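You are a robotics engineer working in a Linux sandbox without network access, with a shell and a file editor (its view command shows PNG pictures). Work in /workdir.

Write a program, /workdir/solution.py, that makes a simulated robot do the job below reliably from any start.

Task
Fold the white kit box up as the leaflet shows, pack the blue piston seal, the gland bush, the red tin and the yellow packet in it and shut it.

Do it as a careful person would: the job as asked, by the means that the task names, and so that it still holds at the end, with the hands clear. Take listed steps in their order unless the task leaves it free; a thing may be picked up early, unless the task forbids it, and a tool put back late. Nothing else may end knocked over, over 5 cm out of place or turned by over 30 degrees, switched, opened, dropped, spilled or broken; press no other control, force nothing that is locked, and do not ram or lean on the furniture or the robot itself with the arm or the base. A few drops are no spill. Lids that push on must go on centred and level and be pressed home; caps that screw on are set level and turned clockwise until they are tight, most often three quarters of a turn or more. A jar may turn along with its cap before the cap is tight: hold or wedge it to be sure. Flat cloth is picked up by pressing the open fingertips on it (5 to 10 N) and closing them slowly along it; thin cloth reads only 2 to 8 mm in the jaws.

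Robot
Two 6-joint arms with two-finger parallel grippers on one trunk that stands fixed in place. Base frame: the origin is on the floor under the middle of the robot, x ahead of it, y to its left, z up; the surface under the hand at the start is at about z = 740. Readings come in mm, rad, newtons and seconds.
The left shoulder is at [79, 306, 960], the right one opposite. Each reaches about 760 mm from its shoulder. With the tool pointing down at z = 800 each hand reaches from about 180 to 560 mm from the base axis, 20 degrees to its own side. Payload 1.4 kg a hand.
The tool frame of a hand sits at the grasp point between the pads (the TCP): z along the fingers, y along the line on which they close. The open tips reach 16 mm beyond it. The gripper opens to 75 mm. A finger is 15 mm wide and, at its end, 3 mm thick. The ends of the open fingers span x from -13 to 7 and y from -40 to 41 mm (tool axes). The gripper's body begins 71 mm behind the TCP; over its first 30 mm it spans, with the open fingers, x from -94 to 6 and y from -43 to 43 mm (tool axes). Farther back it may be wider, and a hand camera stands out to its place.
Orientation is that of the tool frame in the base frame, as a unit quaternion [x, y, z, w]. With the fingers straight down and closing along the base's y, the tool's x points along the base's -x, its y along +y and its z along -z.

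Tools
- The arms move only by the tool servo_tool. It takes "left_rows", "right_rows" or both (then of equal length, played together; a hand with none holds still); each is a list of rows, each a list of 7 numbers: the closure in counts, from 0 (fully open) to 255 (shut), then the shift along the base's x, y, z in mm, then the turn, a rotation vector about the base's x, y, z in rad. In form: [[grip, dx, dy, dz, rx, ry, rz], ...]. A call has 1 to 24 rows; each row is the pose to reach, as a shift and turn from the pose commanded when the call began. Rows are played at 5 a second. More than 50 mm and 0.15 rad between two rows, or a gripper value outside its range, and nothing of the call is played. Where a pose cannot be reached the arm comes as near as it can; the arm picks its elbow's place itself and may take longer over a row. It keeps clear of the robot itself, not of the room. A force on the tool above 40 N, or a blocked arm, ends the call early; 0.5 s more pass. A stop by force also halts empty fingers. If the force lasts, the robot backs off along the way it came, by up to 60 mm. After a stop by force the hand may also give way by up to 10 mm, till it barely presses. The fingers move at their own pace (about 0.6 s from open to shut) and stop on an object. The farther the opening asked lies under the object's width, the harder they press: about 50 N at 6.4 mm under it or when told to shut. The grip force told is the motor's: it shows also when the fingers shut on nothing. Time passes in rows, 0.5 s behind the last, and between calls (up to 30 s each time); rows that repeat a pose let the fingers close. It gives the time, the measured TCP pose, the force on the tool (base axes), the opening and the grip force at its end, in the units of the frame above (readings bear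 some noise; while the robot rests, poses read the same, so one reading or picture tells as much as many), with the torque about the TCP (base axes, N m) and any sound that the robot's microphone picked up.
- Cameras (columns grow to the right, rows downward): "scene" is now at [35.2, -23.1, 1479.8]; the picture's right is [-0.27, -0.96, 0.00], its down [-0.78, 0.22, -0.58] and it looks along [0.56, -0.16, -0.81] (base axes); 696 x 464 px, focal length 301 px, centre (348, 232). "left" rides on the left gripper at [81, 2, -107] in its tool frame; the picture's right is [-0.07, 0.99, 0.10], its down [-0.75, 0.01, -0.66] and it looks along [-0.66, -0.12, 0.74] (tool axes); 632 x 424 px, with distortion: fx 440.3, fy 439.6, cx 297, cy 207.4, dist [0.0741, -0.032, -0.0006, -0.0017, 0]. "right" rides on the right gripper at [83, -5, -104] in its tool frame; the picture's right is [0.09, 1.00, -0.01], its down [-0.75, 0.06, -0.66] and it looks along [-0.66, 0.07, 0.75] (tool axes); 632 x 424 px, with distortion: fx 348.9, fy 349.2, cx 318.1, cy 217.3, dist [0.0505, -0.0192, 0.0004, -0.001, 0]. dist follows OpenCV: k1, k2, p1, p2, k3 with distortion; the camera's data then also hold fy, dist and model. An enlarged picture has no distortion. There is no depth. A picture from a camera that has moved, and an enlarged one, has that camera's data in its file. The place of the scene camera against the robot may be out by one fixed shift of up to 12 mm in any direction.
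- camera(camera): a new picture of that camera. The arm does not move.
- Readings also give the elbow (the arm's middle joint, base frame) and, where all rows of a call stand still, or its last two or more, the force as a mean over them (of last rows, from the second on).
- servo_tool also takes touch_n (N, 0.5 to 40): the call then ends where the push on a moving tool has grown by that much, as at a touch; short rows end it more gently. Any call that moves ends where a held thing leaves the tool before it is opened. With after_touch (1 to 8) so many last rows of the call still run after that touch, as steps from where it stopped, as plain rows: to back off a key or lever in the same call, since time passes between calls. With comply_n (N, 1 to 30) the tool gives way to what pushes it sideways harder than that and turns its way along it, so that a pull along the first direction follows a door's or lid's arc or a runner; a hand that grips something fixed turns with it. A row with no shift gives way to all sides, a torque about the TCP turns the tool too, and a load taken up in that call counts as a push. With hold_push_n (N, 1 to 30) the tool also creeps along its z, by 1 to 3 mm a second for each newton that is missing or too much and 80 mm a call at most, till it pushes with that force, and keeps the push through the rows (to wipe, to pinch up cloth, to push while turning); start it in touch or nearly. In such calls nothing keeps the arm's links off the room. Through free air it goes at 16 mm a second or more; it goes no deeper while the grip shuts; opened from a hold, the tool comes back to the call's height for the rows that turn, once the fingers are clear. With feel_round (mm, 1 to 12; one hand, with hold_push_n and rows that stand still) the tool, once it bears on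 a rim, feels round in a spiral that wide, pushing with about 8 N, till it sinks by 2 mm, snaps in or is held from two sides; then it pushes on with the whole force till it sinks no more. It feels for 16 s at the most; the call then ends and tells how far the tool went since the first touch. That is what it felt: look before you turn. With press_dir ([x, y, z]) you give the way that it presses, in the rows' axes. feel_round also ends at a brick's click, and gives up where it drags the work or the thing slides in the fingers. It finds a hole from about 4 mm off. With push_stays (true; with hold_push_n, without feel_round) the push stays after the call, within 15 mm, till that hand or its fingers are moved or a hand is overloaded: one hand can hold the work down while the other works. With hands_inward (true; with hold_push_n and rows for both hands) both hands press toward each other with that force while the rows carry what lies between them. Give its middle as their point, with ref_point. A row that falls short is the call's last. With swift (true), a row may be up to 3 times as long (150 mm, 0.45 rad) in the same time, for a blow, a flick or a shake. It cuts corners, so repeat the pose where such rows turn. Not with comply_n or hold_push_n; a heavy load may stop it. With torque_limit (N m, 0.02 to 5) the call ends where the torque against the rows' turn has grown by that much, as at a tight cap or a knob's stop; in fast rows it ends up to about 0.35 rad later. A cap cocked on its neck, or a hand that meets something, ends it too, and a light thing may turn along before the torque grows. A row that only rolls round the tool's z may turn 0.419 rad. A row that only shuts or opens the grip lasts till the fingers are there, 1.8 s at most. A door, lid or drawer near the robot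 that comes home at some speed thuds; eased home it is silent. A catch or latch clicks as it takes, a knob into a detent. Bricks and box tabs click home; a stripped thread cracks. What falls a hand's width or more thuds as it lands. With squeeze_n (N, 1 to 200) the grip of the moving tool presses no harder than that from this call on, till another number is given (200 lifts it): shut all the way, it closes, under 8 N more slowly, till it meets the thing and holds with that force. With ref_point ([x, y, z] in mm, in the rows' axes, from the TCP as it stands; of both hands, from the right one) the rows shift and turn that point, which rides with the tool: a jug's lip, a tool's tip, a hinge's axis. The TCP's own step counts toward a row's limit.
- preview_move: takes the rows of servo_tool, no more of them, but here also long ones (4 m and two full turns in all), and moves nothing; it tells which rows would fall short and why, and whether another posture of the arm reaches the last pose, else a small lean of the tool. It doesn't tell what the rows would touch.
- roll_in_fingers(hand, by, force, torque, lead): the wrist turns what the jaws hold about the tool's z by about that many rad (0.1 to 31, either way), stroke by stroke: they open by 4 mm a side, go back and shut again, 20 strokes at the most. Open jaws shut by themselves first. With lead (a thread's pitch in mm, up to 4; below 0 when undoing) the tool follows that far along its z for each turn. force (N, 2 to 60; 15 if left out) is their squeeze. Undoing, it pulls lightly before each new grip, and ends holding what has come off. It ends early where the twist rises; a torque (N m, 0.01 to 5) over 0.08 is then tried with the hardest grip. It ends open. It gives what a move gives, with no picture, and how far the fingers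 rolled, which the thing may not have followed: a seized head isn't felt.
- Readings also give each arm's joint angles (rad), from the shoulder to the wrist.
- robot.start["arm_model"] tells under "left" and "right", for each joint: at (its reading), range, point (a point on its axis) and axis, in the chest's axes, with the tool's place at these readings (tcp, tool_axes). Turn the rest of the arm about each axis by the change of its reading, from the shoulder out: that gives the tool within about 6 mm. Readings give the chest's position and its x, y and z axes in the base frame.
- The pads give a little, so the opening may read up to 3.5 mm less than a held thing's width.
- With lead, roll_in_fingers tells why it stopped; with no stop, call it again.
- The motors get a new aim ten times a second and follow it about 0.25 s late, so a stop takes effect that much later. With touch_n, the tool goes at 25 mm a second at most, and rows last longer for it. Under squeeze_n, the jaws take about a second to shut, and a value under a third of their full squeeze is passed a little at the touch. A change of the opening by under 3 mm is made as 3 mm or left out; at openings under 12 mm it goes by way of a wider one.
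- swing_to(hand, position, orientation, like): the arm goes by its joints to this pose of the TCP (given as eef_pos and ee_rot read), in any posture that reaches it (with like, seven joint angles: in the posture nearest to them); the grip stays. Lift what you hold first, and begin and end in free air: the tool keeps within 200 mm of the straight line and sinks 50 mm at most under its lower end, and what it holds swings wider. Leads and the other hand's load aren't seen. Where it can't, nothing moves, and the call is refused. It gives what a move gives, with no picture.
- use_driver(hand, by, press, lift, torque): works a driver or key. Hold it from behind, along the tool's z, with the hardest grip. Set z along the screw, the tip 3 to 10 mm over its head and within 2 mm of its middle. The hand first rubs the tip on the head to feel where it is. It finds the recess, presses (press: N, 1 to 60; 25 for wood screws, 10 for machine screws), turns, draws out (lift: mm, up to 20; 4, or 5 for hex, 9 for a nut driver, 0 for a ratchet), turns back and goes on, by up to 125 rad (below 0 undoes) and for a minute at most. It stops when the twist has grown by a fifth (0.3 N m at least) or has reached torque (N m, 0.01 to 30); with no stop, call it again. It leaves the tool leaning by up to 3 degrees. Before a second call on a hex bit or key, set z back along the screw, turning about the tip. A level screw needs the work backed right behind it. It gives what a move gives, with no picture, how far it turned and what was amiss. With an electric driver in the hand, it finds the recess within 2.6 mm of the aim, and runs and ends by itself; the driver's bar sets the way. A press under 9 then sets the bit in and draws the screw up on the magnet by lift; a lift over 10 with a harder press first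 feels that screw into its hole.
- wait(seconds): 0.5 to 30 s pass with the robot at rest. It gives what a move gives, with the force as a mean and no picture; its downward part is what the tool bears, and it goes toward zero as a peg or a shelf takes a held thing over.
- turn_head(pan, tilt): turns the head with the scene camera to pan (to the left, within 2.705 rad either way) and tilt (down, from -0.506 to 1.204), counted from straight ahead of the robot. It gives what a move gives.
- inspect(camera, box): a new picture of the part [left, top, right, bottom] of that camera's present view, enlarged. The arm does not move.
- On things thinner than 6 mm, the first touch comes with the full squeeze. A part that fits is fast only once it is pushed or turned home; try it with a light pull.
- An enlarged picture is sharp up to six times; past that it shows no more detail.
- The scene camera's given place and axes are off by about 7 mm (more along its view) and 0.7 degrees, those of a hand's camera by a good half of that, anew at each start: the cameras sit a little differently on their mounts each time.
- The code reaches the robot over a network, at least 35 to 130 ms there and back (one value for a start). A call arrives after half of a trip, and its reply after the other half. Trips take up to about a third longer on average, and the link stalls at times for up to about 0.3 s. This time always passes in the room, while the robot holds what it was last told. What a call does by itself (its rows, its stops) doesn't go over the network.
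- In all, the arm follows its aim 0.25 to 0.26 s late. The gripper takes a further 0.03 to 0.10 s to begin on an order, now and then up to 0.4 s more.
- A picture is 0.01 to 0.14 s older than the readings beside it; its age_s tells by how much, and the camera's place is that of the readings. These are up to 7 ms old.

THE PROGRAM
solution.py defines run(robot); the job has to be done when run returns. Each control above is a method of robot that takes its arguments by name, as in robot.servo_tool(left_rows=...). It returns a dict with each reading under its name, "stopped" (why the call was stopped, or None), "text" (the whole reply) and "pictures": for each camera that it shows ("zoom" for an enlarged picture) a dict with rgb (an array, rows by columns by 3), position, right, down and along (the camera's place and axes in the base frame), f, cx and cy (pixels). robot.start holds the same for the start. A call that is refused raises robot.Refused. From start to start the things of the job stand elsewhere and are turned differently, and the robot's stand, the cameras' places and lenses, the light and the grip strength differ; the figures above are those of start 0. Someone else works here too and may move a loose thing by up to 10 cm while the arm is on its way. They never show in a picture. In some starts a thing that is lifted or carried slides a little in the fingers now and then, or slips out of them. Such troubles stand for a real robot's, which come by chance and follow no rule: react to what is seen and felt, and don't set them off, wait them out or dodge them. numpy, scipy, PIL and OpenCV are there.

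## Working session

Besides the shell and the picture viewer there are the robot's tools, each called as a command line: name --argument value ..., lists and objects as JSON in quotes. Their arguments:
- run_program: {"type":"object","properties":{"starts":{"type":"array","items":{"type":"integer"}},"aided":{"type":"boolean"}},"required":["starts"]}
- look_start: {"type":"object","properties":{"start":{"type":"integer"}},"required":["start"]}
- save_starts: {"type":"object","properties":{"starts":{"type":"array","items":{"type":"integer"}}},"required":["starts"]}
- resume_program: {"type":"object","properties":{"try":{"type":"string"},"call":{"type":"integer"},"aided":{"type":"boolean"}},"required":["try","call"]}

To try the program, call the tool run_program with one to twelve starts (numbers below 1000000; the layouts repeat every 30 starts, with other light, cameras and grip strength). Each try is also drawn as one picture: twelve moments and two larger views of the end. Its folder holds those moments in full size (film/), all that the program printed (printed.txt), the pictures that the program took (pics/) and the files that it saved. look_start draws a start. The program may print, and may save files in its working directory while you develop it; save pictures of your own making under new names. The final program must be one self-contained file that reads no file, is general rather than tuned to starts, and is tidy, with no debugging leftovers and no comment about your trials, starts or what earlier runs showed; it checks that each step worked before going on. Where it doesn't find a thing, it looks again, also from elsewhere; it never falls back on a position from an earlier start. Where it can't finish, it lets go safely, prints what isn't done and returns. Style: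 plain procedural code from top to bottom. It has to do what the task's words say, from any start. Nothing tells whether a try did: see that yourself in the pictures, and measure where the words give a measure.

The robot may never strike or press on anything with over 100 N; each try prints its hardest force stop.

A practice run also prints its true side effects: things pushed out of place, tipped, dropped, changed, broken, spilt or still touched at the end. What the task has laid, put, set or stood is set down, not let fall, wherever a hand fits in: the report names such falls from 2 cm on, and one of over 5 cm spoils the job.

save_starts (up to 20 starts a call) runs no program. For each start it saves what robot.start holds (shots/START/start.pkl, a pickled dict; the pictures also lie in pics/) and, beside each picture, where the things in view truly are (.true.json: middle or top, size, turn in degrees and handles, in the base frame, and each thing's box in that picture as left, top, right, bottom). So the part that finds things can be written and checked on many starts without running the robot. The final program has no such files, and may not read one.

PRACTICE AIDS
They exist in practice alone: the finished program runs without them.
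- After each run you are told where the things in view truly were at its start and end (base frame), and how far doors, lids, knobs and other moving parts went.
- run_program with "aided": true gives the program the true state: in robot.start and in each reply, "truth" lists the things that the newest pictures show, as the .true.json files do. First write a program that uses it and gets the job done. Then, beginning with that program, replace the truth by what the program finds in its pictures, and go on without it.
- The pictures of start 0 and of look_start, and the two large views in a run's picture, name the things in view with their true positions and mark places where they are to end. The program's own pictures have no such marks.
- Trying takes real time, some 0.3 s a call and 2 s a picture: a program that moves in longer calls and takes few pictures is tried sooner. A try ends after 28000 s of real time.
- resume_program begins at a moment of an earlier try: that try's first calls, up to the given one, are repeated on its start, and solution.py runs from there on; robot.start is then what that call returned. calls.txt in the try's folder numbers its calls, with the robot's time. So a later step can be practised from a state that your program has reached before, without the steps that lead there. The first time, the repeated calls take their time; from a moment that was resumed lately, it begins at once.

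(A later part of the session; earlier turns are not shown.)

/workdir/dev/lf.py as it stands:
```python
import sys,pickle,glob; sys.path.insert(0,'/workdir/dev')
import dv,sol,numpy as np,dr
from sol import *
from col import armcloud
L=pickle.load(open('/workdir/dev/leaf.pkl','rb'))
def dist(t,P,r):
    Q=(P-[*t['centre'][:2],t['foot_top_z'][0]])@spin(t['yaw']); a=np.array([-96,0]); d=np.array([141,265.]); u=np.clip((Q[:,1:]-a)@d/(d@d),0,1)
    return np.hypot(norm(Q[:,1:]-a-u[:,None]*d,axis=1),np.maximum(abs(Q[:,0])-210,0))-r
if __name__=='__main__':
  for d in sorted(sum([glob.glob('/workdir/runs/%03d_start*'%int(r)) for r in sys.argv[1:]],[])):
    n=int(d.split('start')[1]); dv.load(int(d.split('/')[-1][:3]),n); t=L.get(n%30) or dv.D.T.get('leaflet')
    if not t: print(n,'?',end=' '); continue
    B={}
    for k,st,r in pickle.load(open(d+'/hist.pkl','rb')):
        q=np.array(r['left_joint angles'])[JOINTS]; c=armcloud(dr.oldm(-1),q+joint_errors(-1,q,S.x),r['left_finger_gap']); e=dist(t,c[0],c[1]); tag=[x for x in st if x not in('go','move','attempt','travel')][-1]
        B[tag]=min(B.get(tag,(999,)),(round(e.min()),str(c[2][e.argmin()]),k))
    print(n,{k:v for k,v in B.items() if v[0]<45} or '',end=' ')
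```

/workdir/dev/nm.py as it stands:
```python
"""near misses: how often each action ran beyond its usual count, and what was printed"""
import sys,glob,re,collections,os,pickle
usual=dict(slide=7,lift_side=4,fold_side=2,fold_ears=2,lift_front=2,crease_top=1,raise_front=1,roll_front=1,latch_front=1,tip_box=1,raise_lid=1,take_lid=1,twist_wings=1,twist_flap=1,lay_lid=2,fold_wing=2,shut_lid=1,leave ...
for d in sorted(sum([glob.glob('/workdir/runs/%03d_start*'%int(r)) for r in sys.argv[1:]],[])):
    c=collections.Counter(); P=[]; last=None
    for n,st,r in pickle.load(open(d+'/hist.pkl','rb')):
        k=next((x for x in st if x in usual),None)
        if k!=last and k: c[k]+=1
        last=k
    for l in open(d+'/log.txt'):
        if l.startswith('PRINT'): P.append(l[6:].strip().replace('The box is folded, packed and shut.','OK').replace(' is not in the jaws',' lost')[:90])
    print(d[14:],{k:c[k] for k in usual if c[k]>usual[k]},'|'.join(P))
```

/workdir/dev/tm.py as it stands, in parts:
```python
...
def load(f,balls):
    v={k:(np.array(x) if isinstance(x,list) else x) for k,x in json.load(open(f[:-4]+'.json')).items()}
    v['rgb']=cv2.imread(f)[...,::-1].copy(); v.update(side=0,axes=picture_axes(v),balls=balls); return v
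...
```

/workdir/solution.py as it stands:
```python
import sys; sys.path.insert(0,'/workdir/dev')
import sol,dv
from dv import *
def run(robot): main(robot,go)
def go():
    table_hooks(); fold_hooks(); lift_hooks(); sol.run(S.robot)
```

run_program --starts '[184,180,154,150]' --aided true

```text
start 184: the program ran to its end; ended at 980 s after 1075 calls; force stops 1, the hardest at 40 N; side effects: none; picture: runs/128_start184/film.png
truly, at the start (base frame, mm): white kit box middle [497.0, 154.0, 745.0], turned 73.0 degrees; blue piston seal middle [431.0, -16.0, 753.0], turned -36.0 degrees; white kit box inside top [495.0, 155.0, 747.0], turned 73.0 degrees; gland bush middle [471.0, 398.0, 753.0], turned -109.0 degrees; red tin middle [373.0, 420.0, 753.0], turned 175.0 degrees; yellow packet middle [388.0, -164.0, 753.0], turned -157.0 degrees; white kit box right lid wing middle [344.0, 306.0, 745.0], turned to 0.0 degrees (shut 90.0, open 0.0); white kit box right back ear middle [438.0, 287.0, 745.0], turned to 0.0 degrees (shut 90.0, open 0.0); white kit box lid middle [317.0, 211.0, 745.0], turned to 0.0 degrees (shut 90.0, open 0.0); white kit box left back ear middle [372.0, 79.0, 745.0], turned to 0.0 degrees (shut 90.0, open 0.0); white kit box left lid wing middle [285.0, 117.0, 745.0], turned to 0.0 degrees (shut 90.0, open 0.0); white kit box lid flap middle [234.0, 237.0, 745.0], turned to 0.0 degrees (shut 90.0, open 0.0); white kit box back wall middle [404.0, 183.0, 745.0], turned to -0.0 degrees (shut 90.0, open 0.0); white kit box left side middle [464.0, 50.0, 745.0], turned to 0.0 degrees (shut 90.0, open 0.0); white kit box right side middle [529.0, 258.0, 745.0], turned to 0.0 degrees (shut 90.0, open 0.0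); white kit box left front ear middle [559.0, 21.0, 745.0], turned to -0.0 degrees (shut 90.0, open 0.0)
truly, at the end (base frame, mm): white kit box middle [340.0, 3.0, 745.0], turned -89.0 degrees; white kit box inside top [341.0, 3.0, 747.0], turned -89.0 degrees
truly, parts that move: white kit box right lid wing turns from 90 (shut) to 0 (open) degrees: 0 at the start, -1 to 172 on the way, 96 at the end; white kit box right back ear turns from 90 (shut) to 0 (open) degrees: 0 at the start, -78.9 to 172 on the way, 89.4 at the end; white kit box lid turns from 90 (shut) to 0 (open) degrees: 0 at the start, -0.5 to 95.4 on the way, 95.3 at the end; white kit box left back ear turns from 90 (shut) to 0 (open) degrees: 0 at the start, -78.9 to 172 on the way, 89.4 at the end; white kit box left lid wing turns from 90 (shut) to 0 (open) degrees: 0 at the start, 0 to 172 on the way, 93.3 at the end; white kit box lid flap turns from 90 (shut) to 0 (open) degrees: 0 at the start, -0.7 to 124.8 on the way, 84.3 at the end; white kit box back wall turns from 90 (shut) to 0 (open) degrees: -0 at the start, -1.1 to 90.5 on the way, 88.9 at the end; white kit box left side turns from 90 (shut) to 0 (open) degrees: 0 at the start, 0 to 161.3 on the way, 90.6 at the end

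start 180: the program ran to its end; ended at 1022 s after 1110 calls; force stops 0; side effects: none; picture: runs/128_start180/film.png
truly, at the start (base frame, mm): white kit box middle [483.0, -205.0, 741.0], turned 46.0 degrees; blue piston seal middle [273.0, -408.0, 748.0], turned 144.0 degrees; white kit box inside top [481.0, -204.0, 743.0], turned 46.0 degrees; gland bush middle [595.0, 189.0, 749.0], turned 157.0 degrees; red tin middle [376.0, 134.0, 749.0], turned -165.0 degrees; yellow packet middle [263.0, -309.0, 750.0], turned -35.0 degrees; white kit box left back ear middle [338.0, -216.0, 741.0], turned to 0.0 degrees (shut 90.0, open 0.0); white kit box left side middle [406.0, -283.0, 741.0], turned to 0.0 degrees (shut 90.0, open 0.0); white kit box left lid wing middle [277.0, -142.0, 741.0], turned to 0.0 degrees (shut 90.0, open 0.0); white kit box left front ear middle [478.0, -352.0, 741.0], turned to -0.0 degrees (shut 90.0, open 0.0); white kit box back wall middle [413.0, -137.0, 741.0], turned to -0.0 degrees (shut 90.0, open 0.0); white kit box lid middle [348.0, -73.0, 741.0], turned to 0.0 degrees (shut 90.0, open 0.0); white kit box front wall middle [552.0, -272.0, 741.0], turned to -0.0 degrees (shut 90.0, open 0.0); white kit box wall top middle [570.0, -291.0, 741.0], turned to -0.0 degrees (shut 90.0, open 0.0); white kit box inner wall middle [589.0, -308.0, 741.0], turned to 0.0 degrees (shut 90.0, open 0.0); white kit box lid flap middle [286.0, -13.0, 741.0], turned to 0.0 degrees (shut 90.0, open 0.0)
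truly, at the end (base frame, mm): white kit box middle [332.0, -26.0, 741.0], turned -86.0 degrees; white kit box inside top [334.0, -26.0, 743.0], turned -86.0 degrees
truly, parts that move: white kit box left back ear turns from 90 (shut) to 0 (open) degrees: 0 at the start, -78.2 to 172 on the way, 89.4 at the end; white kit box left side turns from 90 (shut) to 0 (open) degrees: 0 at the start, 0 to 160.8 on the way, 91.2 at the end; white kit box left lid wing turns from 90 (shut) to 0 (open) degrees: 0 at the start, 0 to 172 on the way, 94.9 at the end; white kit box left front ear turns from 90 (shut) to 0 (open) degrees: -0 at the start, -78.2 to 172 on the way, 89.6 at the end; white kit box back wall turns from 90 (shut) to 0 (open) degrees: -0 at the start, -1 to 90.5 on the way, 90 at the end; white kit box lid turns from 90 (shut) to 0 (open) degrees: 0 at the start, -0.9 to 93.5 on the way, 93.5 at the end; white kit box front wall turns from 90 (shut) to 0 (open) degrees: -0 at the start, -0.1 to 90.6 on the way, 89.4 at the end; white kit box wall top turns from 90 (shut) to 0 (open) degrees: -0 at the start, -0 to 97.8 on the way, 85.1 at the end

start 154: the program ran to its end; ended at 1035 s after 1092 calls; force stops 0; side effects: none; picture: runs/128_start154/film.png
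truly, at the start (base frame, mm): white kit box middle [497.0, 154.0, 745.0], turned 73.0 degrees; blue piston seal middle [431.0, -16.0, 753.0], turned -36.0 degrees; white kit box inside top [495.0, 155.0, 747.0], turned 73.0 degrees; gland bush middle [471.0, 398.0, 753.0], turned -109.0 degrees; red tin middle [373.0, 420.0, 753.0], turned 175.0 degrees; yellow packet middle [388.0, -164.0, 753.0], turned -157.0 degrees; white kit box right lid wing middle [344.0, 306.0, 745.0], turned to 0.0 degrees (shut 90.0, open 0.0); white kit box right back ear middle [438.0, 287.0, 745.0], turned to 0.0 degrees (shut 90.0, open 0.0); white kit box lid middle [317.0, 211.0, 745.0], turned to 0.0 degrees (shut 90.0, open 0.0); white kit box back wall middle [404.0, 183.0, 745.0], turned to -0.0 degrees (shut 90.0, open 0.0); white kit box left lid wing middle [285.0, 117.0, 745.0], turned to 0.0 degrees (shut 90.0, open 0.0); white kit box lid flap middle [234.0, 237.0, 745.0], turned to 0.0 degrees (shut 90.0, open 0.0); white kit box left back ear middle [372.0, 79.0, 745.0], turned to 0.0 degrees (shut 90.0, open 0.0); white kit box right side middle [529.0, 258.0, 745.0], turned to 0.0 degrees (shut 90.0, open 0.0); white kit box left side middle [464.0, 50.0, 745.0], turned to 0.0 degrees (shut 90.0, open 0.0); white kit box right front ear middle [624.0, 228.0, 745.0], turned to -0.0 degrees (shut 90.0, open 0.0)
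truly, at the end (base frame, mm): white kit box middle [337.0, -1.0, 745.0], turned -88.0 degrees; white kit box inside top [339.0, -1.0, 747.0], turned -88.0 degrees
truly, parts that move: white kit box right lid wing turns from 90 (shut) to 0 (open) degrees: 0 at the start, -0.2 to 172 on the way, 93.5 at the end; white kit box right back ear turns from 90 (shut) to 0 (open) degrees: 0 at the start, -78.7 to 172 on the way, 89.4 at the end; white kit box lid turns from 90 (shut) to 0 (open) degrees: 0 at the start, -0.8 to 95.3 on the way, 95.3 at the end; white kit box back wall turns from 90 (shut) to 0 (open) degrees: -0 at the start, -1.1 to 90.5 on the way, 88.3 at the end; white kit box left lid wing turns from 90 (shut) to 0 (open) degrees: 0 at the start, 0 to 172 on the way, 93.2 at the end; white kit box lid flap turns from 90 (shut) to 0 (open) degrees: 0 at the start, -0.8 to 123 on the way, 84.3 at the end; white kit box left back ear turns from 90 (shut) to 0 (open) degrees: 0 at the start, -78.9 to 172 on the way, 89.4 at the end; white kit box right side turns from 90 (shut) to 0 (open) degrees: 0 at the start, 0 to 161 on the way, 91.1 at the end

start 150: the program ran to its end; ended at 948 s after 1036 calls; force stops 0; side effects: none; picture: runs/128_start150/film.png
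truly, at the start (base frame, mm): white kit box middle [483.0, -205.0, 741.0], turned 46.0 degrees; blue piston seal middle [273.0, -408.0, 748.0], turned 144.0 degrees; white kit box inside top [481.0, -204.0, 743.0], turned 46.0 degrees; gland bush middle [595.0, 189.0, 749.0], turned 157.0 degrees; red tin middle [376.0, 134.0, 749.0], turned -165.0 degrees; yellow packet middle [263.0, -309.0, 750.0], turned -35.0 degrees; white kit box lid flap middle [286.0, -13.0, 741.0], turned to 0.0 degrees (shut 90.0, open 0.0); white kit box left back ear middle [338.0, -216.0, 741.0], turned to 0.0 degrees (shut 90.0, open 0.0); white kit box left side middle [406.0, -283.0, 741.0], turned to 0.0 degrees (shut 90.0, open 0.0); white kit box lid middle [348.0, -73.0, 741.0], turned to 0.0 degrees (shut 90.0, open 0.0); white kit box left lid wing middle [277.0, -142.0, 741.0], turned to 0.0 degrees (shut 90.0, open 0.0); white kit box right lid wing middle [415.0, -1.0, 741.0], turned to 0.0 degrees (shut 90.0, open 0.0); white kit box back wall middle [413.0, -137.0, 741.0], turned to -0.0 degrees (shut 90.0, open 0.0); white kit box left front ear middle [478.0, -352.0, 741.0], turned to -0.0 degrees (shut 90.0, open 0.0); white kit box front wall middle [552.0, -272.0, 741.0], turned to -0.0 degrees (shut 90.0, open 0.0); white kit box right back ear middle [490.0, -60.0, 741.0], turned to 0.0 degrees (shut 90.0, open 0.0)
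truly, at the end (base frame, mm): white kit box middle [336.0, -32.0, 741.0], turned -88.0 degrees; white kit box inside top [337.0, -32.0, 743.0], turned -88.0 degrees
truly, parts that move: white kit box lid flap turns from 90 (shut) to 0 (open) degrees: 0 at the start, -1.3 to 123.6 on the way, 84.3 at the end; white kit box left back ear turns from 90 (shut) to 0 (open) degrees: 0 at the start, -78.6 to 172 on the way, 89.4 at the end; white kit box left side turns from 90 (shut) to 0 (open) degrees: 0 at the start, 0 to 161 on the way, 90.9 at the end; white kit box lid turns from 90 (shut) to 0 (open) degrees: 0 at the start, -0.9 to 95.4 on the way, 95.3 at the end; white kit box left lid wing turns from 90 (shut) to 0 (open) degrees: 0 at the start, 0 to 172 on the way, 93.3 at the end; white kit box right lid wing turns from 90 (shut) to 0 (open) degrees: 0 at the start, 0 to 172 on the way, 94.1 at the end; white kit box back wall turns from 90 (shut) to 0 (open) degrees: -0 at the start, -1.1 to 90.5 on the way, 90.1 at the end; white kit box left front ear turns from 90 (shut) to 0 (open) degrees: -0 at the start, -78.6 to 172 on the way, 89.6 at the end
```

```bash
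cd /workdir && cp dev/sol.py solution.py && cp dev/sol.py dev/cand_128.py && timeout 250 python3 dev/nm.py 128; timeout 300 python3 dev/lf2.py 128
```

```text
128_start150 {} OK
128_start154 {} OK
128_start180 {'raise_front': 2, 'let_go': 2} lift_front: stopped in row 1 (left hand): the arm was blocked; the commanded pose is now t|carry_in: the gland bush lost|OK
128_start184 {'lift_front': 3, 'let_go': 1} advance_blank: stopped in row 9 (left hand): the force on the tool passed its limit at 40 |OK
128_start150 0 moved 0 [-18, 0, 9, 18] 
128_start154 4 moved 0 [9, 18] 
128_start180 0 moved 0 [-18, 0, 9, 18] 
128_start184 4 moved 0 [18] 
```

```bash
cd /workdir && cut -c1-210 runs/128_start184/log.txt | head -60; echo; grep -n "STOP\|PRINT" runs/128_start180/log.txt | cut -c1-300
```

```text
5 blank 0.96 [504.9 153.1  72.3]
6 place [430.   0. -96.] [('y', [11.0, 0.0], 18.0), ('b', [10.0, 0.0], 18.0), ('r', [13.0, 3.0], 18.0), ('g', [6.0, -3.0], 18.0)]
29 close g [-6.9  3.7] [0.0, 18.0]
43 pick t37 [497, 154, 73, 0]  | l e[-3  6 -6] F[0 0 2] g36
59 put [ 300.   380.  -131.5   18. ] [299. 381. -73.]
64 close y [-5.5 -1.7] [23.2, 18.0]
80 pick t63 [497, 154, 73, 0]  | r e[-2  3 -4] F[0 0 3] g44
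96 put [ 380. -232. -168.   18.] [ 368. -232. -168.]
101 close b [-3.7 -1.3] [135.0, 18.0]
115 pick t88 [497, 154, 73, 0]  | r e[-3  2 -5] F[0 0 2] g52
133 put [ 360.  -328.   174.7   18. ] [ 350. -326.  -78.]
145 slide None [520.5  90.   72.2]
147 blank 0.95 [523.2  83.4  68.9]
159 slide 210 [551.3 114.9  27.7]
161 blank 0.97 [585.7 149.   29.6]
173 slide None [485.7 -31.   29.6]
175 blank 0.97 [497.1  -3.1  21.2]
187 slide 210 [537.2  -1.9 -17.9]
189 blank 0.96 [595.5   1.9 -11.9]
201 slide None [415.5  21.9 -11.9]
203 blank 0.96 [419.5  25.1 -21.3]
215 slide 210 [449.    0.4 -58.7]
217 blank 0.96 [479.2 -21.  -57.8]
229 slide -90 [453.1  91.1 -96. ]
231 blank 0.95 [452.7 120.8 -90.2]
241 slide -90 [453.7 138.5 -96. ]
243 blank 0.95 [458.2 147.4 -95.8]
STOP 249 stopped in row 9 (left hand): the force on the tool passed its limit at 40 N (the readings are from after the 
PRINT advance_blank: stopped in row 9 (left hand): the force on the tool passed its limit at 40 N (the readings are from after the stop); the commanded pose is now the measured one
263 blank 0.95 [457.9 146.7 -95.7]
264 place [430.   0. -96.] [('y', [6.0, -0.0], 18.0), ('b', [4.0, 0.0], 18.0), ('r', [10.0, 1.0], 18.0), ('g', [3.0, -6.0], 18.0)]
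276 slide None [430.    0.  -95.7]
278 blank 0.93 [431.7   9.8 -92.8]
278 make_room t277 [ 3.7 -2.2 -0.8  0.8]
314 calibrate t308 [ 4.  -3.2 -0.5 -2. ]
317 look t313 0.94 [ 3.7 -3.1 -0.5]
LIFT 10 6 6 10 16 16 22 30 10
341 look t326 0.96 [ 3.7 -3.1 -0.5] L10/10
LIFT 12 17 23 27 34 40
359 look t336 0.96 [ 3.8 -3.2 -0.5] L16/16
393 look t357 0.91 [ 3.9 -3.2 -0.5] L91/90 LF-40/-39 LB-39/-39
398 look t367 0.94 [ 3.9 -3.1 -0.5]
LIFT 10 1 8 14 15 22 27 9
420 look t380 0.95 [ 3.9 -3.1 -0.5] R9/9
LIFT 12 18 23 28 30 34 38 91
442 look t392 0.78 [ 4.  -2.7 -0.4] R50/53
476 look t413 0.86 [ 3.8 -2.9 -0.4] R91/91 RF-40/-39 RB-39/-39
479 look t419 0.89 [ 3.8 -3.2 -0.4]
499 look t445 0.80 [ 3.8 -2.5 -0.4] R93/92 RF93/90 RB84/90
504 look t454 0.79 [ 3.9 -2.7 -0.4]
524 look t480 0.79 [ 3.9 -3.5 -0.5] L91/91 LF93/90 LB90/90
527 look t487 0.79 [ 4.  -3.2 -0.5]
LIFT 11 1/-0/-0 1/-0/-0 3/2/2 4/5/5 5/8/7 6/11/10 1/-0/-0
553 look t504 0.73 [ 4.5 -2.5 -0.6] F-1/1 T0/0
LIFT 12 2/-0/-0 2/0/-0 3/3/2 4/5/4 5/7/7 6/11/10 8/13/12 9/20/14 -0/15/-1
581 look t520 0.74 [ 4.7 -3.7 -0. ] F0/0 T10/15
584 look t526 0.80 [ 5.3 -3.2  0. ]
LIFT 13 -0/19/2 4/37/10
598 look t536 0.80 [ 4.8 -3.6 -0. ] F1/2 T20/19
601 look t542 0.81 [ 4.8 -3.5 -0. ]

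55:STOP 560 stopped in row 1 (left hand): the arm was blocked; the commanded pose is now the measured one
56:PRINT lift_front: stopped in row 1 (left hand): the arm was blocked; the commanded pose is now the measured one
62:STOP 623 stopped in row 2 (left hand): the held thing left the tool; the commanded pose is now the measured one
63:STOP 627 stopped in row 2 (left hand): the held thing left the tool; the commanded pose is now the measured one
64:STOP 631 stopped in row 2 (left hand): the held thing left the tool; the commanded pose is now the measured one
65:STOP 633 stopped in row 2 (left hand): the held thing left the tool; the commanded pose is now the measured one
86:STOP 883 stopped in row 7 (left hand): the held thing left the tool; the commanded pose is now the measured one
87:PRINT carry_in: the gland bush is not in the jaws
104:PRINT The box is folded, packed and shut.
```

```bash
cd /workdir && cat dev/hh.py | head -30; timeout 100 python3 dev/hh.py 128 184 241 256 -l -q; timeout 100 python3 dev/hh.py 128 184 264 272 -l -q
```

```text
"""hh.py run start a b : readings of calls a..b in box frame (or base with -b)"""
import sys,pickle; sys.path.insert(0,'/workdir/dev')
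import dv,sol,numpy as np
from sol import *
a=sys.argv[1:]; dv.load(int(a[0]),a[1]); lo,hi=int(a[2]),int(a[3])
ks=[k for k in dv.D.states if k<=lo]
if ks: vars(S).update(pickle.loads(dv.D.states[max(ks)])[0])
for n,st,r in pickle.load(open(dv.D.dir+'/hist.pkl','rb')):
    dv.truth(r); t=dv.tr()
    if lo<=n<=hi:
        ks=[k for k in dv.D.states if k<n]
        if ks: vars(S).update(pickle.loads(dv.D.states[max(ks)])[0])
        S.reply=r; o=[]
        for s in HAND:
            if '-'+HAND[-s][0] in a: continue
            tip,R,_=true_pose(s,read_joints(s)); F=np.array(r[HAND[s]+'_wrist_force'])
            if '-b' in a: tip=tip-S.x[3]*Z
            else: tip=(tip-at(0,0,0))@spin(S.x[2]); F=F@spin(S.x[2])
            o.append('%s%s F%s g%.0f'%(HAND[s][0],tip.round().astype(int),F.round().astype(int),gap(s))+(' h%.0f ty%.1f'%(bearing_of(-R[:,0]),deg(R[2,1])) if '-b' in a else '')+(' q%s'%deg(read_joints(s)).round().astype(int) if '-q' in a else ''))
        print(n,[x for x in st if x not in('go','move','attempt')][-1:][0] if st else '',*o,t)
241 travel l[-320   -7  121] F[1 1 0] g0 q[ -3  13 113  53  92 -10] [454, 150, -95, 0] 
245 slide l[-320   -7  121] F[1 1 0] g0 q[ -3  13 113  53  92 -10] [454, 150, -95, 0] 
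247 travel l[-140  139   64] F[ 0 -3  0] g0 q[22 57 56 66 91 -6] [454, 150, -95, 0] 
249 slide l[-138  140    4] F[1 2 0] g0 q[22 62 61 57 91 -6] [454, 150, -95, 0] 
251 let_go l[-138  139   41] F[ 0 -1 -2] g14 q[22 59 58 63 92 -6] [454, 149, -95, 0] 
253 let_go l[-138  138   87] F[-1 -1 -2] g14 q[22 56 52 72 92 -6] [454, 149, -95, 0] 
254 let_go l[-137  140   90] F[ 0 -1 -2] g14 q[22 56 51 72 91 -6] [454, 149, -95, 0] 
256 let_go l[-137  140   90] F[-1  0 -1] g14 q[22 56 51 72 91 -6] [454, 149, -95, 0] 
266 slide l[-521 -111  219] F[ 1 -2 -1] g14 q[-50   8  96  75  92 -27] [454, 149, -95, 0] 
268 travel l[-137  140   65] F[-2 -5  0] g0 q[22 58 54 68 91 -6] [454, 149, -95, 0] 
270 slide l[-41 122   2] F[-3  2 14] g0 q[32 69 46 63 88 -5] [440, 65, -94, 0] 
272 slide l[  4 109  19] F[ 2  2 -1] g0 q[39 67 45 62 91 -7] [428, 12, -92, 0] 
```

```bash
cd /workdir && python3 - <<'E'
import pickle
for n,st,r in pickle.load(open('runs/128_start184/hist.pkl','rb')):
    if 247<=n<=251: print(n,r['text'][:900],'\n')
E
sed -n 247,251p runs/128_start184/calls.txt | cut -c1-1200; sed -n 276,388p solution.py
```

```text
247 242.7 s servo_tool
248 242.8 s preview_move
249 245.1 s servo_tool
250 245.2 s preview_move
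251 246.9 s servo_tool
def push_now(s):
    """The force with which the fingertips press, from how far they trail their command."""
    return S.arm[s]["push"] + stiffness(s) @ (aim(s)[0] - tip_now(s))


def call(name, **arguments):
    reply = getattr(S.robot, name)(**arguments)
    if "left_eef_pos" in reply:
        S.reply = reply
        S.clicks += sum(line.count("click") for line in reply["text"].split("\n") if "heard" in line)
    return reply


def plan(paths, speed, ramp):
    """Each arm's state at every row along paths of (tip, tool axes[, opening[, push]])."""
    here = {s: (*aim(s), S.arm[s]["gap"], S.arm[s]["push"]) for s in paths}
    state, rows = S.arm, []
    for k in range(max(map(len, paths.values()))):
        there, n = {}, 1
        for s, path in paths.items():
            tip, R, opening, push = (*path[min(k, len(path) - 1)], None, None)[:4]
            a = here[s]
            b = there[s] = tip, R, a[2] if opening is None else opening, 0 * Z if push is None else push
            n = max(n, norm(b[0] - a[0]) / speed, norm(rotvec(R @ a[1].T)) / .13, norm(b[3] - a[3]) / ramp)
        for u in np.linspace(0, 1, int(np.ceil(n - .01)) + 1)[1:]:
            state = dict(state)
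            for s, old in state.items():
                q, opening, push = old["q"], old["gap"], old["push"]
                if s in paths:
                    a, b = here[s], there[s]
                    tip, opening, push = (a[j] + (b[j] - a[j]) * u for j in (0, 2, 3))
                    q, lean = true_inverse(s, tip, rot(u * rotvec(b[1] @ a[1].T)) @ a[1], q)
                    if lean > 30:
                        raise Stuck(f"the {HAND[s]} hand cannot reach {tip.round()}")
                lag = np.clip(old["lag"] + 2 * (q - old["q"]), -LAG, LAG)
                low, high = S.model[s]["range"]
                command = np.clip(q + lag + tip_jacobian(s, q) @ push / STIFFNESS, low + .04, high - .04)
                state[s] = dict(q=q, lag=lag, gap=opening, push=push, command=forward(s, command)[:2])
            rows.append(state)
        here = there
    return rows


def make_rows(states, hands):
    """The arguments of one call that plays the first states, and for each row the number of its state."""
    rows, index = {s: [] for s in hands}, []
    last = {s: S.arm[s]["command"] for s in hands}
    for j, state in enumerate(states):
        step = {s: (state[s]["command"][0] - last[s][0], rotvec(state[s]["command"][1] @ last[s][1].T)) for s in hands}
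        n = int(max(max(norm(d) / 48, norm(w) / .135) for d, w in step.values())) + 1
        if index and (len(index) + n > 24 or max(norm(r[-1][4:]) for r in rows.values()) > 1.4):
            break
        for s in hands:
            p, R = S.arm[s]["command"]
            for u in np.linspace(0, 1, n + 1)[1:]:
                rows[s].append([round(255 * (1 - state[s]["gap"] / 75))] + np.r_[
                    last[s][0] + u * step[s][0] - p, rotvec(rot(u * step[s][1]) @ last[s][1] @ R.T)].tolist())
            last[s] = state[s]["command"]
        index += [j] * n
    return {HAND[s] + "_rows": r for s, r in rows.items()}, index


def command_afresh(s):
    """After a stop, the pose that rows count from is known only roughly; this pins it down again."""
    p, R = S.arm[s]["command"]
    S.unsure.discard(s)
    call("swing_to", hand=HAND[s], position=p.tolist(), orientation=Rotation.from_matrix(R).as_quat().tolist())


def move(paths, speed=40, ramp=3, **options):
    """Play the hands' paths together, leaving out a few rows if need be; speed is in mm a row, ramp in N a row."""
    states, hands, stops, left_out = plan(paths, speed, ramp), list(paths), 0, 0
    at_rest = {s: read_pose(s) for s in HAND if s not in paths}
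    while states:
        rows, index = make_rows(states, hands)
        short = re.search(r"row (\d+): ([^;]*)", call("preview_move", **rows)["text"])
        if short:
            del states[index[int(short.group(1)) - 1]]
            left_out += 1
            if left_out > 5:
                raise Stuck(short.group(2))
            continue
        stopped = call("servo_tool", **rows, **options)["stopped"]
        row = re.search(r"row (\d+)", stopped or "")
        j = index[min(len(index), int(row.group(1))) - 1] if row else index[-1]
        S.arm, states = {s: dict(a) for s, a in states[j].items()}, states[j + (not stopped):]
        if stopped:
            hands, stops, options, S.unsure = list(HAND), stops + 1, {}, set(HAND)
            for s in HAND:
                S.arm[s]["command"] = at_rest.get(s, read_pose(s))
            stuck = "left the tool" not in stopped or stops > 5
            for s in HAND if stuck else at_rest if stops == 3 else ():
                S.arm[s].update(q=read_joints(s), push=0 * Z)
                states = [{**state, s: S.arm[s]} for state in states]
            if stuck:
                raise Stuck(stopped)
    for s in S.unsure & set(paths):
        if S.arm[s]["gap"] > 70 and aim(s)[0][2] > S.x[TABLE] + 60:
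            command_afresh(s)


def go(s, *path, **options):
    move({s: path}, **options)


def rise(s, height=75, opening=None):
    """Waypoints that take the push off and lift the hand."""
    tip, R = aim(s)
    return [(tip, R, opening), (np.r_[tip[:2], max(tip[2], S.x[TABLE] + height)], R)]


# ---------------------------------------------------------------- seeing the box
Traceback (most recent call last):
  File "<stdin>", line 3, in <module>
KeyError: 'text'
```

```bash
cd /workdir && python3 - <<'E'
import pickle
for n,st,r in pickle.load(open('runs/128_start184/hist.pkl','rb')):
    if n in (247,249,251,268,270): print(n,{k:v for k,v in r.items() if k.startswith('left') or k in('t','stopped')},'\n')
E
grep -n "STOP" runs/128_start184/log.txt | head -2; ls runs/128_start184 runs/128_start184/pics | head -60 | tr '\n' ' '
```

```text
247 {'stopped': None, 't': 242.7, 'left_eef_pos': [479.9, 144.0, 823.9], 'left_ee_rot': [0.241, 0.97, 0.012, 0.006], 'left_wrist_force': [-2.6, 0.1, -0.2], 'left_moment': [0.02, -0.04, -0.04], 'left_finger_gap': 0.0, 'left_gripper_force': 38.1, 'left_joint angles': [0.375, 0.99, 0.0, 0.983, 1.161, 1.595, -0.112], 'left_elbow': [283.9, 212.0, 1105.0], "left joints allow a turn about the tool's z of": [1.92, -2.094]} 

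249 {'stopped': 'stopped in row 9 (left hand): the force on the tool passed its limit at 40 N (the readings are from after the stop); the commanded pose is now the measured one', 't': 245.1, 'left_eef_pos': [480.8, 141.2, 763.8], 'left_ee_rot': [0.243, 0.97, 0.011, 0.005], 'left_wrist_force': [1.9, -1.0, 0.1], 'left_moment': [0.0, 0.01, -0.02], 'left_finger_gap': 0.0, 'left_gripper_force': 0.1, 'left_joint angles': [0.38, 1.08, 0.0, 1.054, 1.002, 1.595, -0.11], 'left_elbow': [295.0, 206.0, 1083.9], "left joints allow a turn about the tool's z of": [1.92, -2.269]} 

251 {'stopped': None, 't': 246.9, 'left_eef_pos': [480.3, 141.2, 801.3], 'left_ee_rot': [0.241, 0.97, 0.013, 0.004], 'left_wrist_force': [-1.2, 0.4, -1.5], 'left_moment': [0.0, -0.02, -0.02], 'left_finger_gap': 14.1, 'left_gripper_force': 0.1, 'left_joint angles': [0.38, 1.025, 0.0, 1.007, 1.105, 1.597, -0.106], 'left_elbow': [288.1, 209.1, 1097.1], "left joints allow a turn about the tool's z of": [1.92, -2.094]} 

268 {'stopped': None, 't': 262.6, 'left_eef_pos': [481.4, 141.3, 825.3], 'left_ee_rot': [0.242, 0.97, 0.011, 0.004], 'left_wrist_force': [-4.9, 1.5, -0.1], 'left_moment': [0.01, -0.01, -0.06], 'left_finger_gap': 0.0, 'left_gripper_force': 37.2, 'left_joint angles': [0.379, 1.007, 0.0, 0.946, 1.185, 1.593, -0.11], 'left_elbow': [285.9, 210.0, 1100.9], "left joints allow a turn about the tool's z of": [1.92, -2.094]} 

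270 {'stopped': None, 't': 268.3, 'left_eef_pos': [464.9, 43.9, 762.8], 'left_ee_rot': [0.323, 0.946, -0.019, 0.015], 'left_wrist_force': [1.9, 3.3, 14.5], 'left_moment': [0.11, 0.06, 0.01], 'left_finger_gap': 0.0, 'left_gripper_force': 37.5, 'left_joint angles': [0.562, 1.201, 0.0, 0.813, 1.087, 1.541, -0.096], 'left_elbow': [284.9, 157.8, 1054.9], "left joints allow a turn about the tool's z of": [1.92, -2.094]} 

28:STOP 249 stopped in row 9 (left hand): the force on the tool passed its limit at 40 N (the readings are from after the 
63:STOP 639 stopped in row 2 (left hand): the held thing left the tool; the commanded pose is now the measured one
runs/128_start184: calls.txt film film.png hist.pkl log.txt looks.pkl pics printed.txt solution.py states.pkl views.pkl  runs/128_start184/pics: 000_left.json 000_left.png 000_right.json 000_right.png 000_scene.json 000_scene.png 004_scene.json 004_scene.png 005_zoom.json 005_zoom.png 006_scene.json 006_scene.png 011_left.json 011_left.png 012_right.json 012_right.png 016_left.json 016_left.png 017_right.json 017_right.png 020_left.json 020_left.png 021_right.json 021_right.png 032_left.json 032_left.png 071_right.json 071_right.png 1015_zoom.json 1015_zoom.png 1016_zoom.json 1016_zoom.png 1025_right.json 1025_right.png 1046_zoom.json 1046_zoom.png 1066_zoom.json 1066_zoom.png 1067_zoom.json 1067_zoom.png 1068_left.json 1068_left.png 1069_right.json 1069_right.png 1123_zoom.json 1123_zoom.png 
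```

```bash
cd /workdir && cp dev/sol.py solution.py && awk 'length>120' solution.py | wc -l && grep -n "truth\|open(\|pickle\|import " solution.py
```

```text
0
7:import re
8:from itertools import product
9:from types import SimpleNamespace
11:import cv2
12:import numpy as np
13:from scipy.ndimage import binary_fill_holes, distance_transform_edt, label, map_coordinates
14:from scipy.optimize import linear_sum_assignment, lsq_linear
15:from scipy.spatial.transform import Rotation
```

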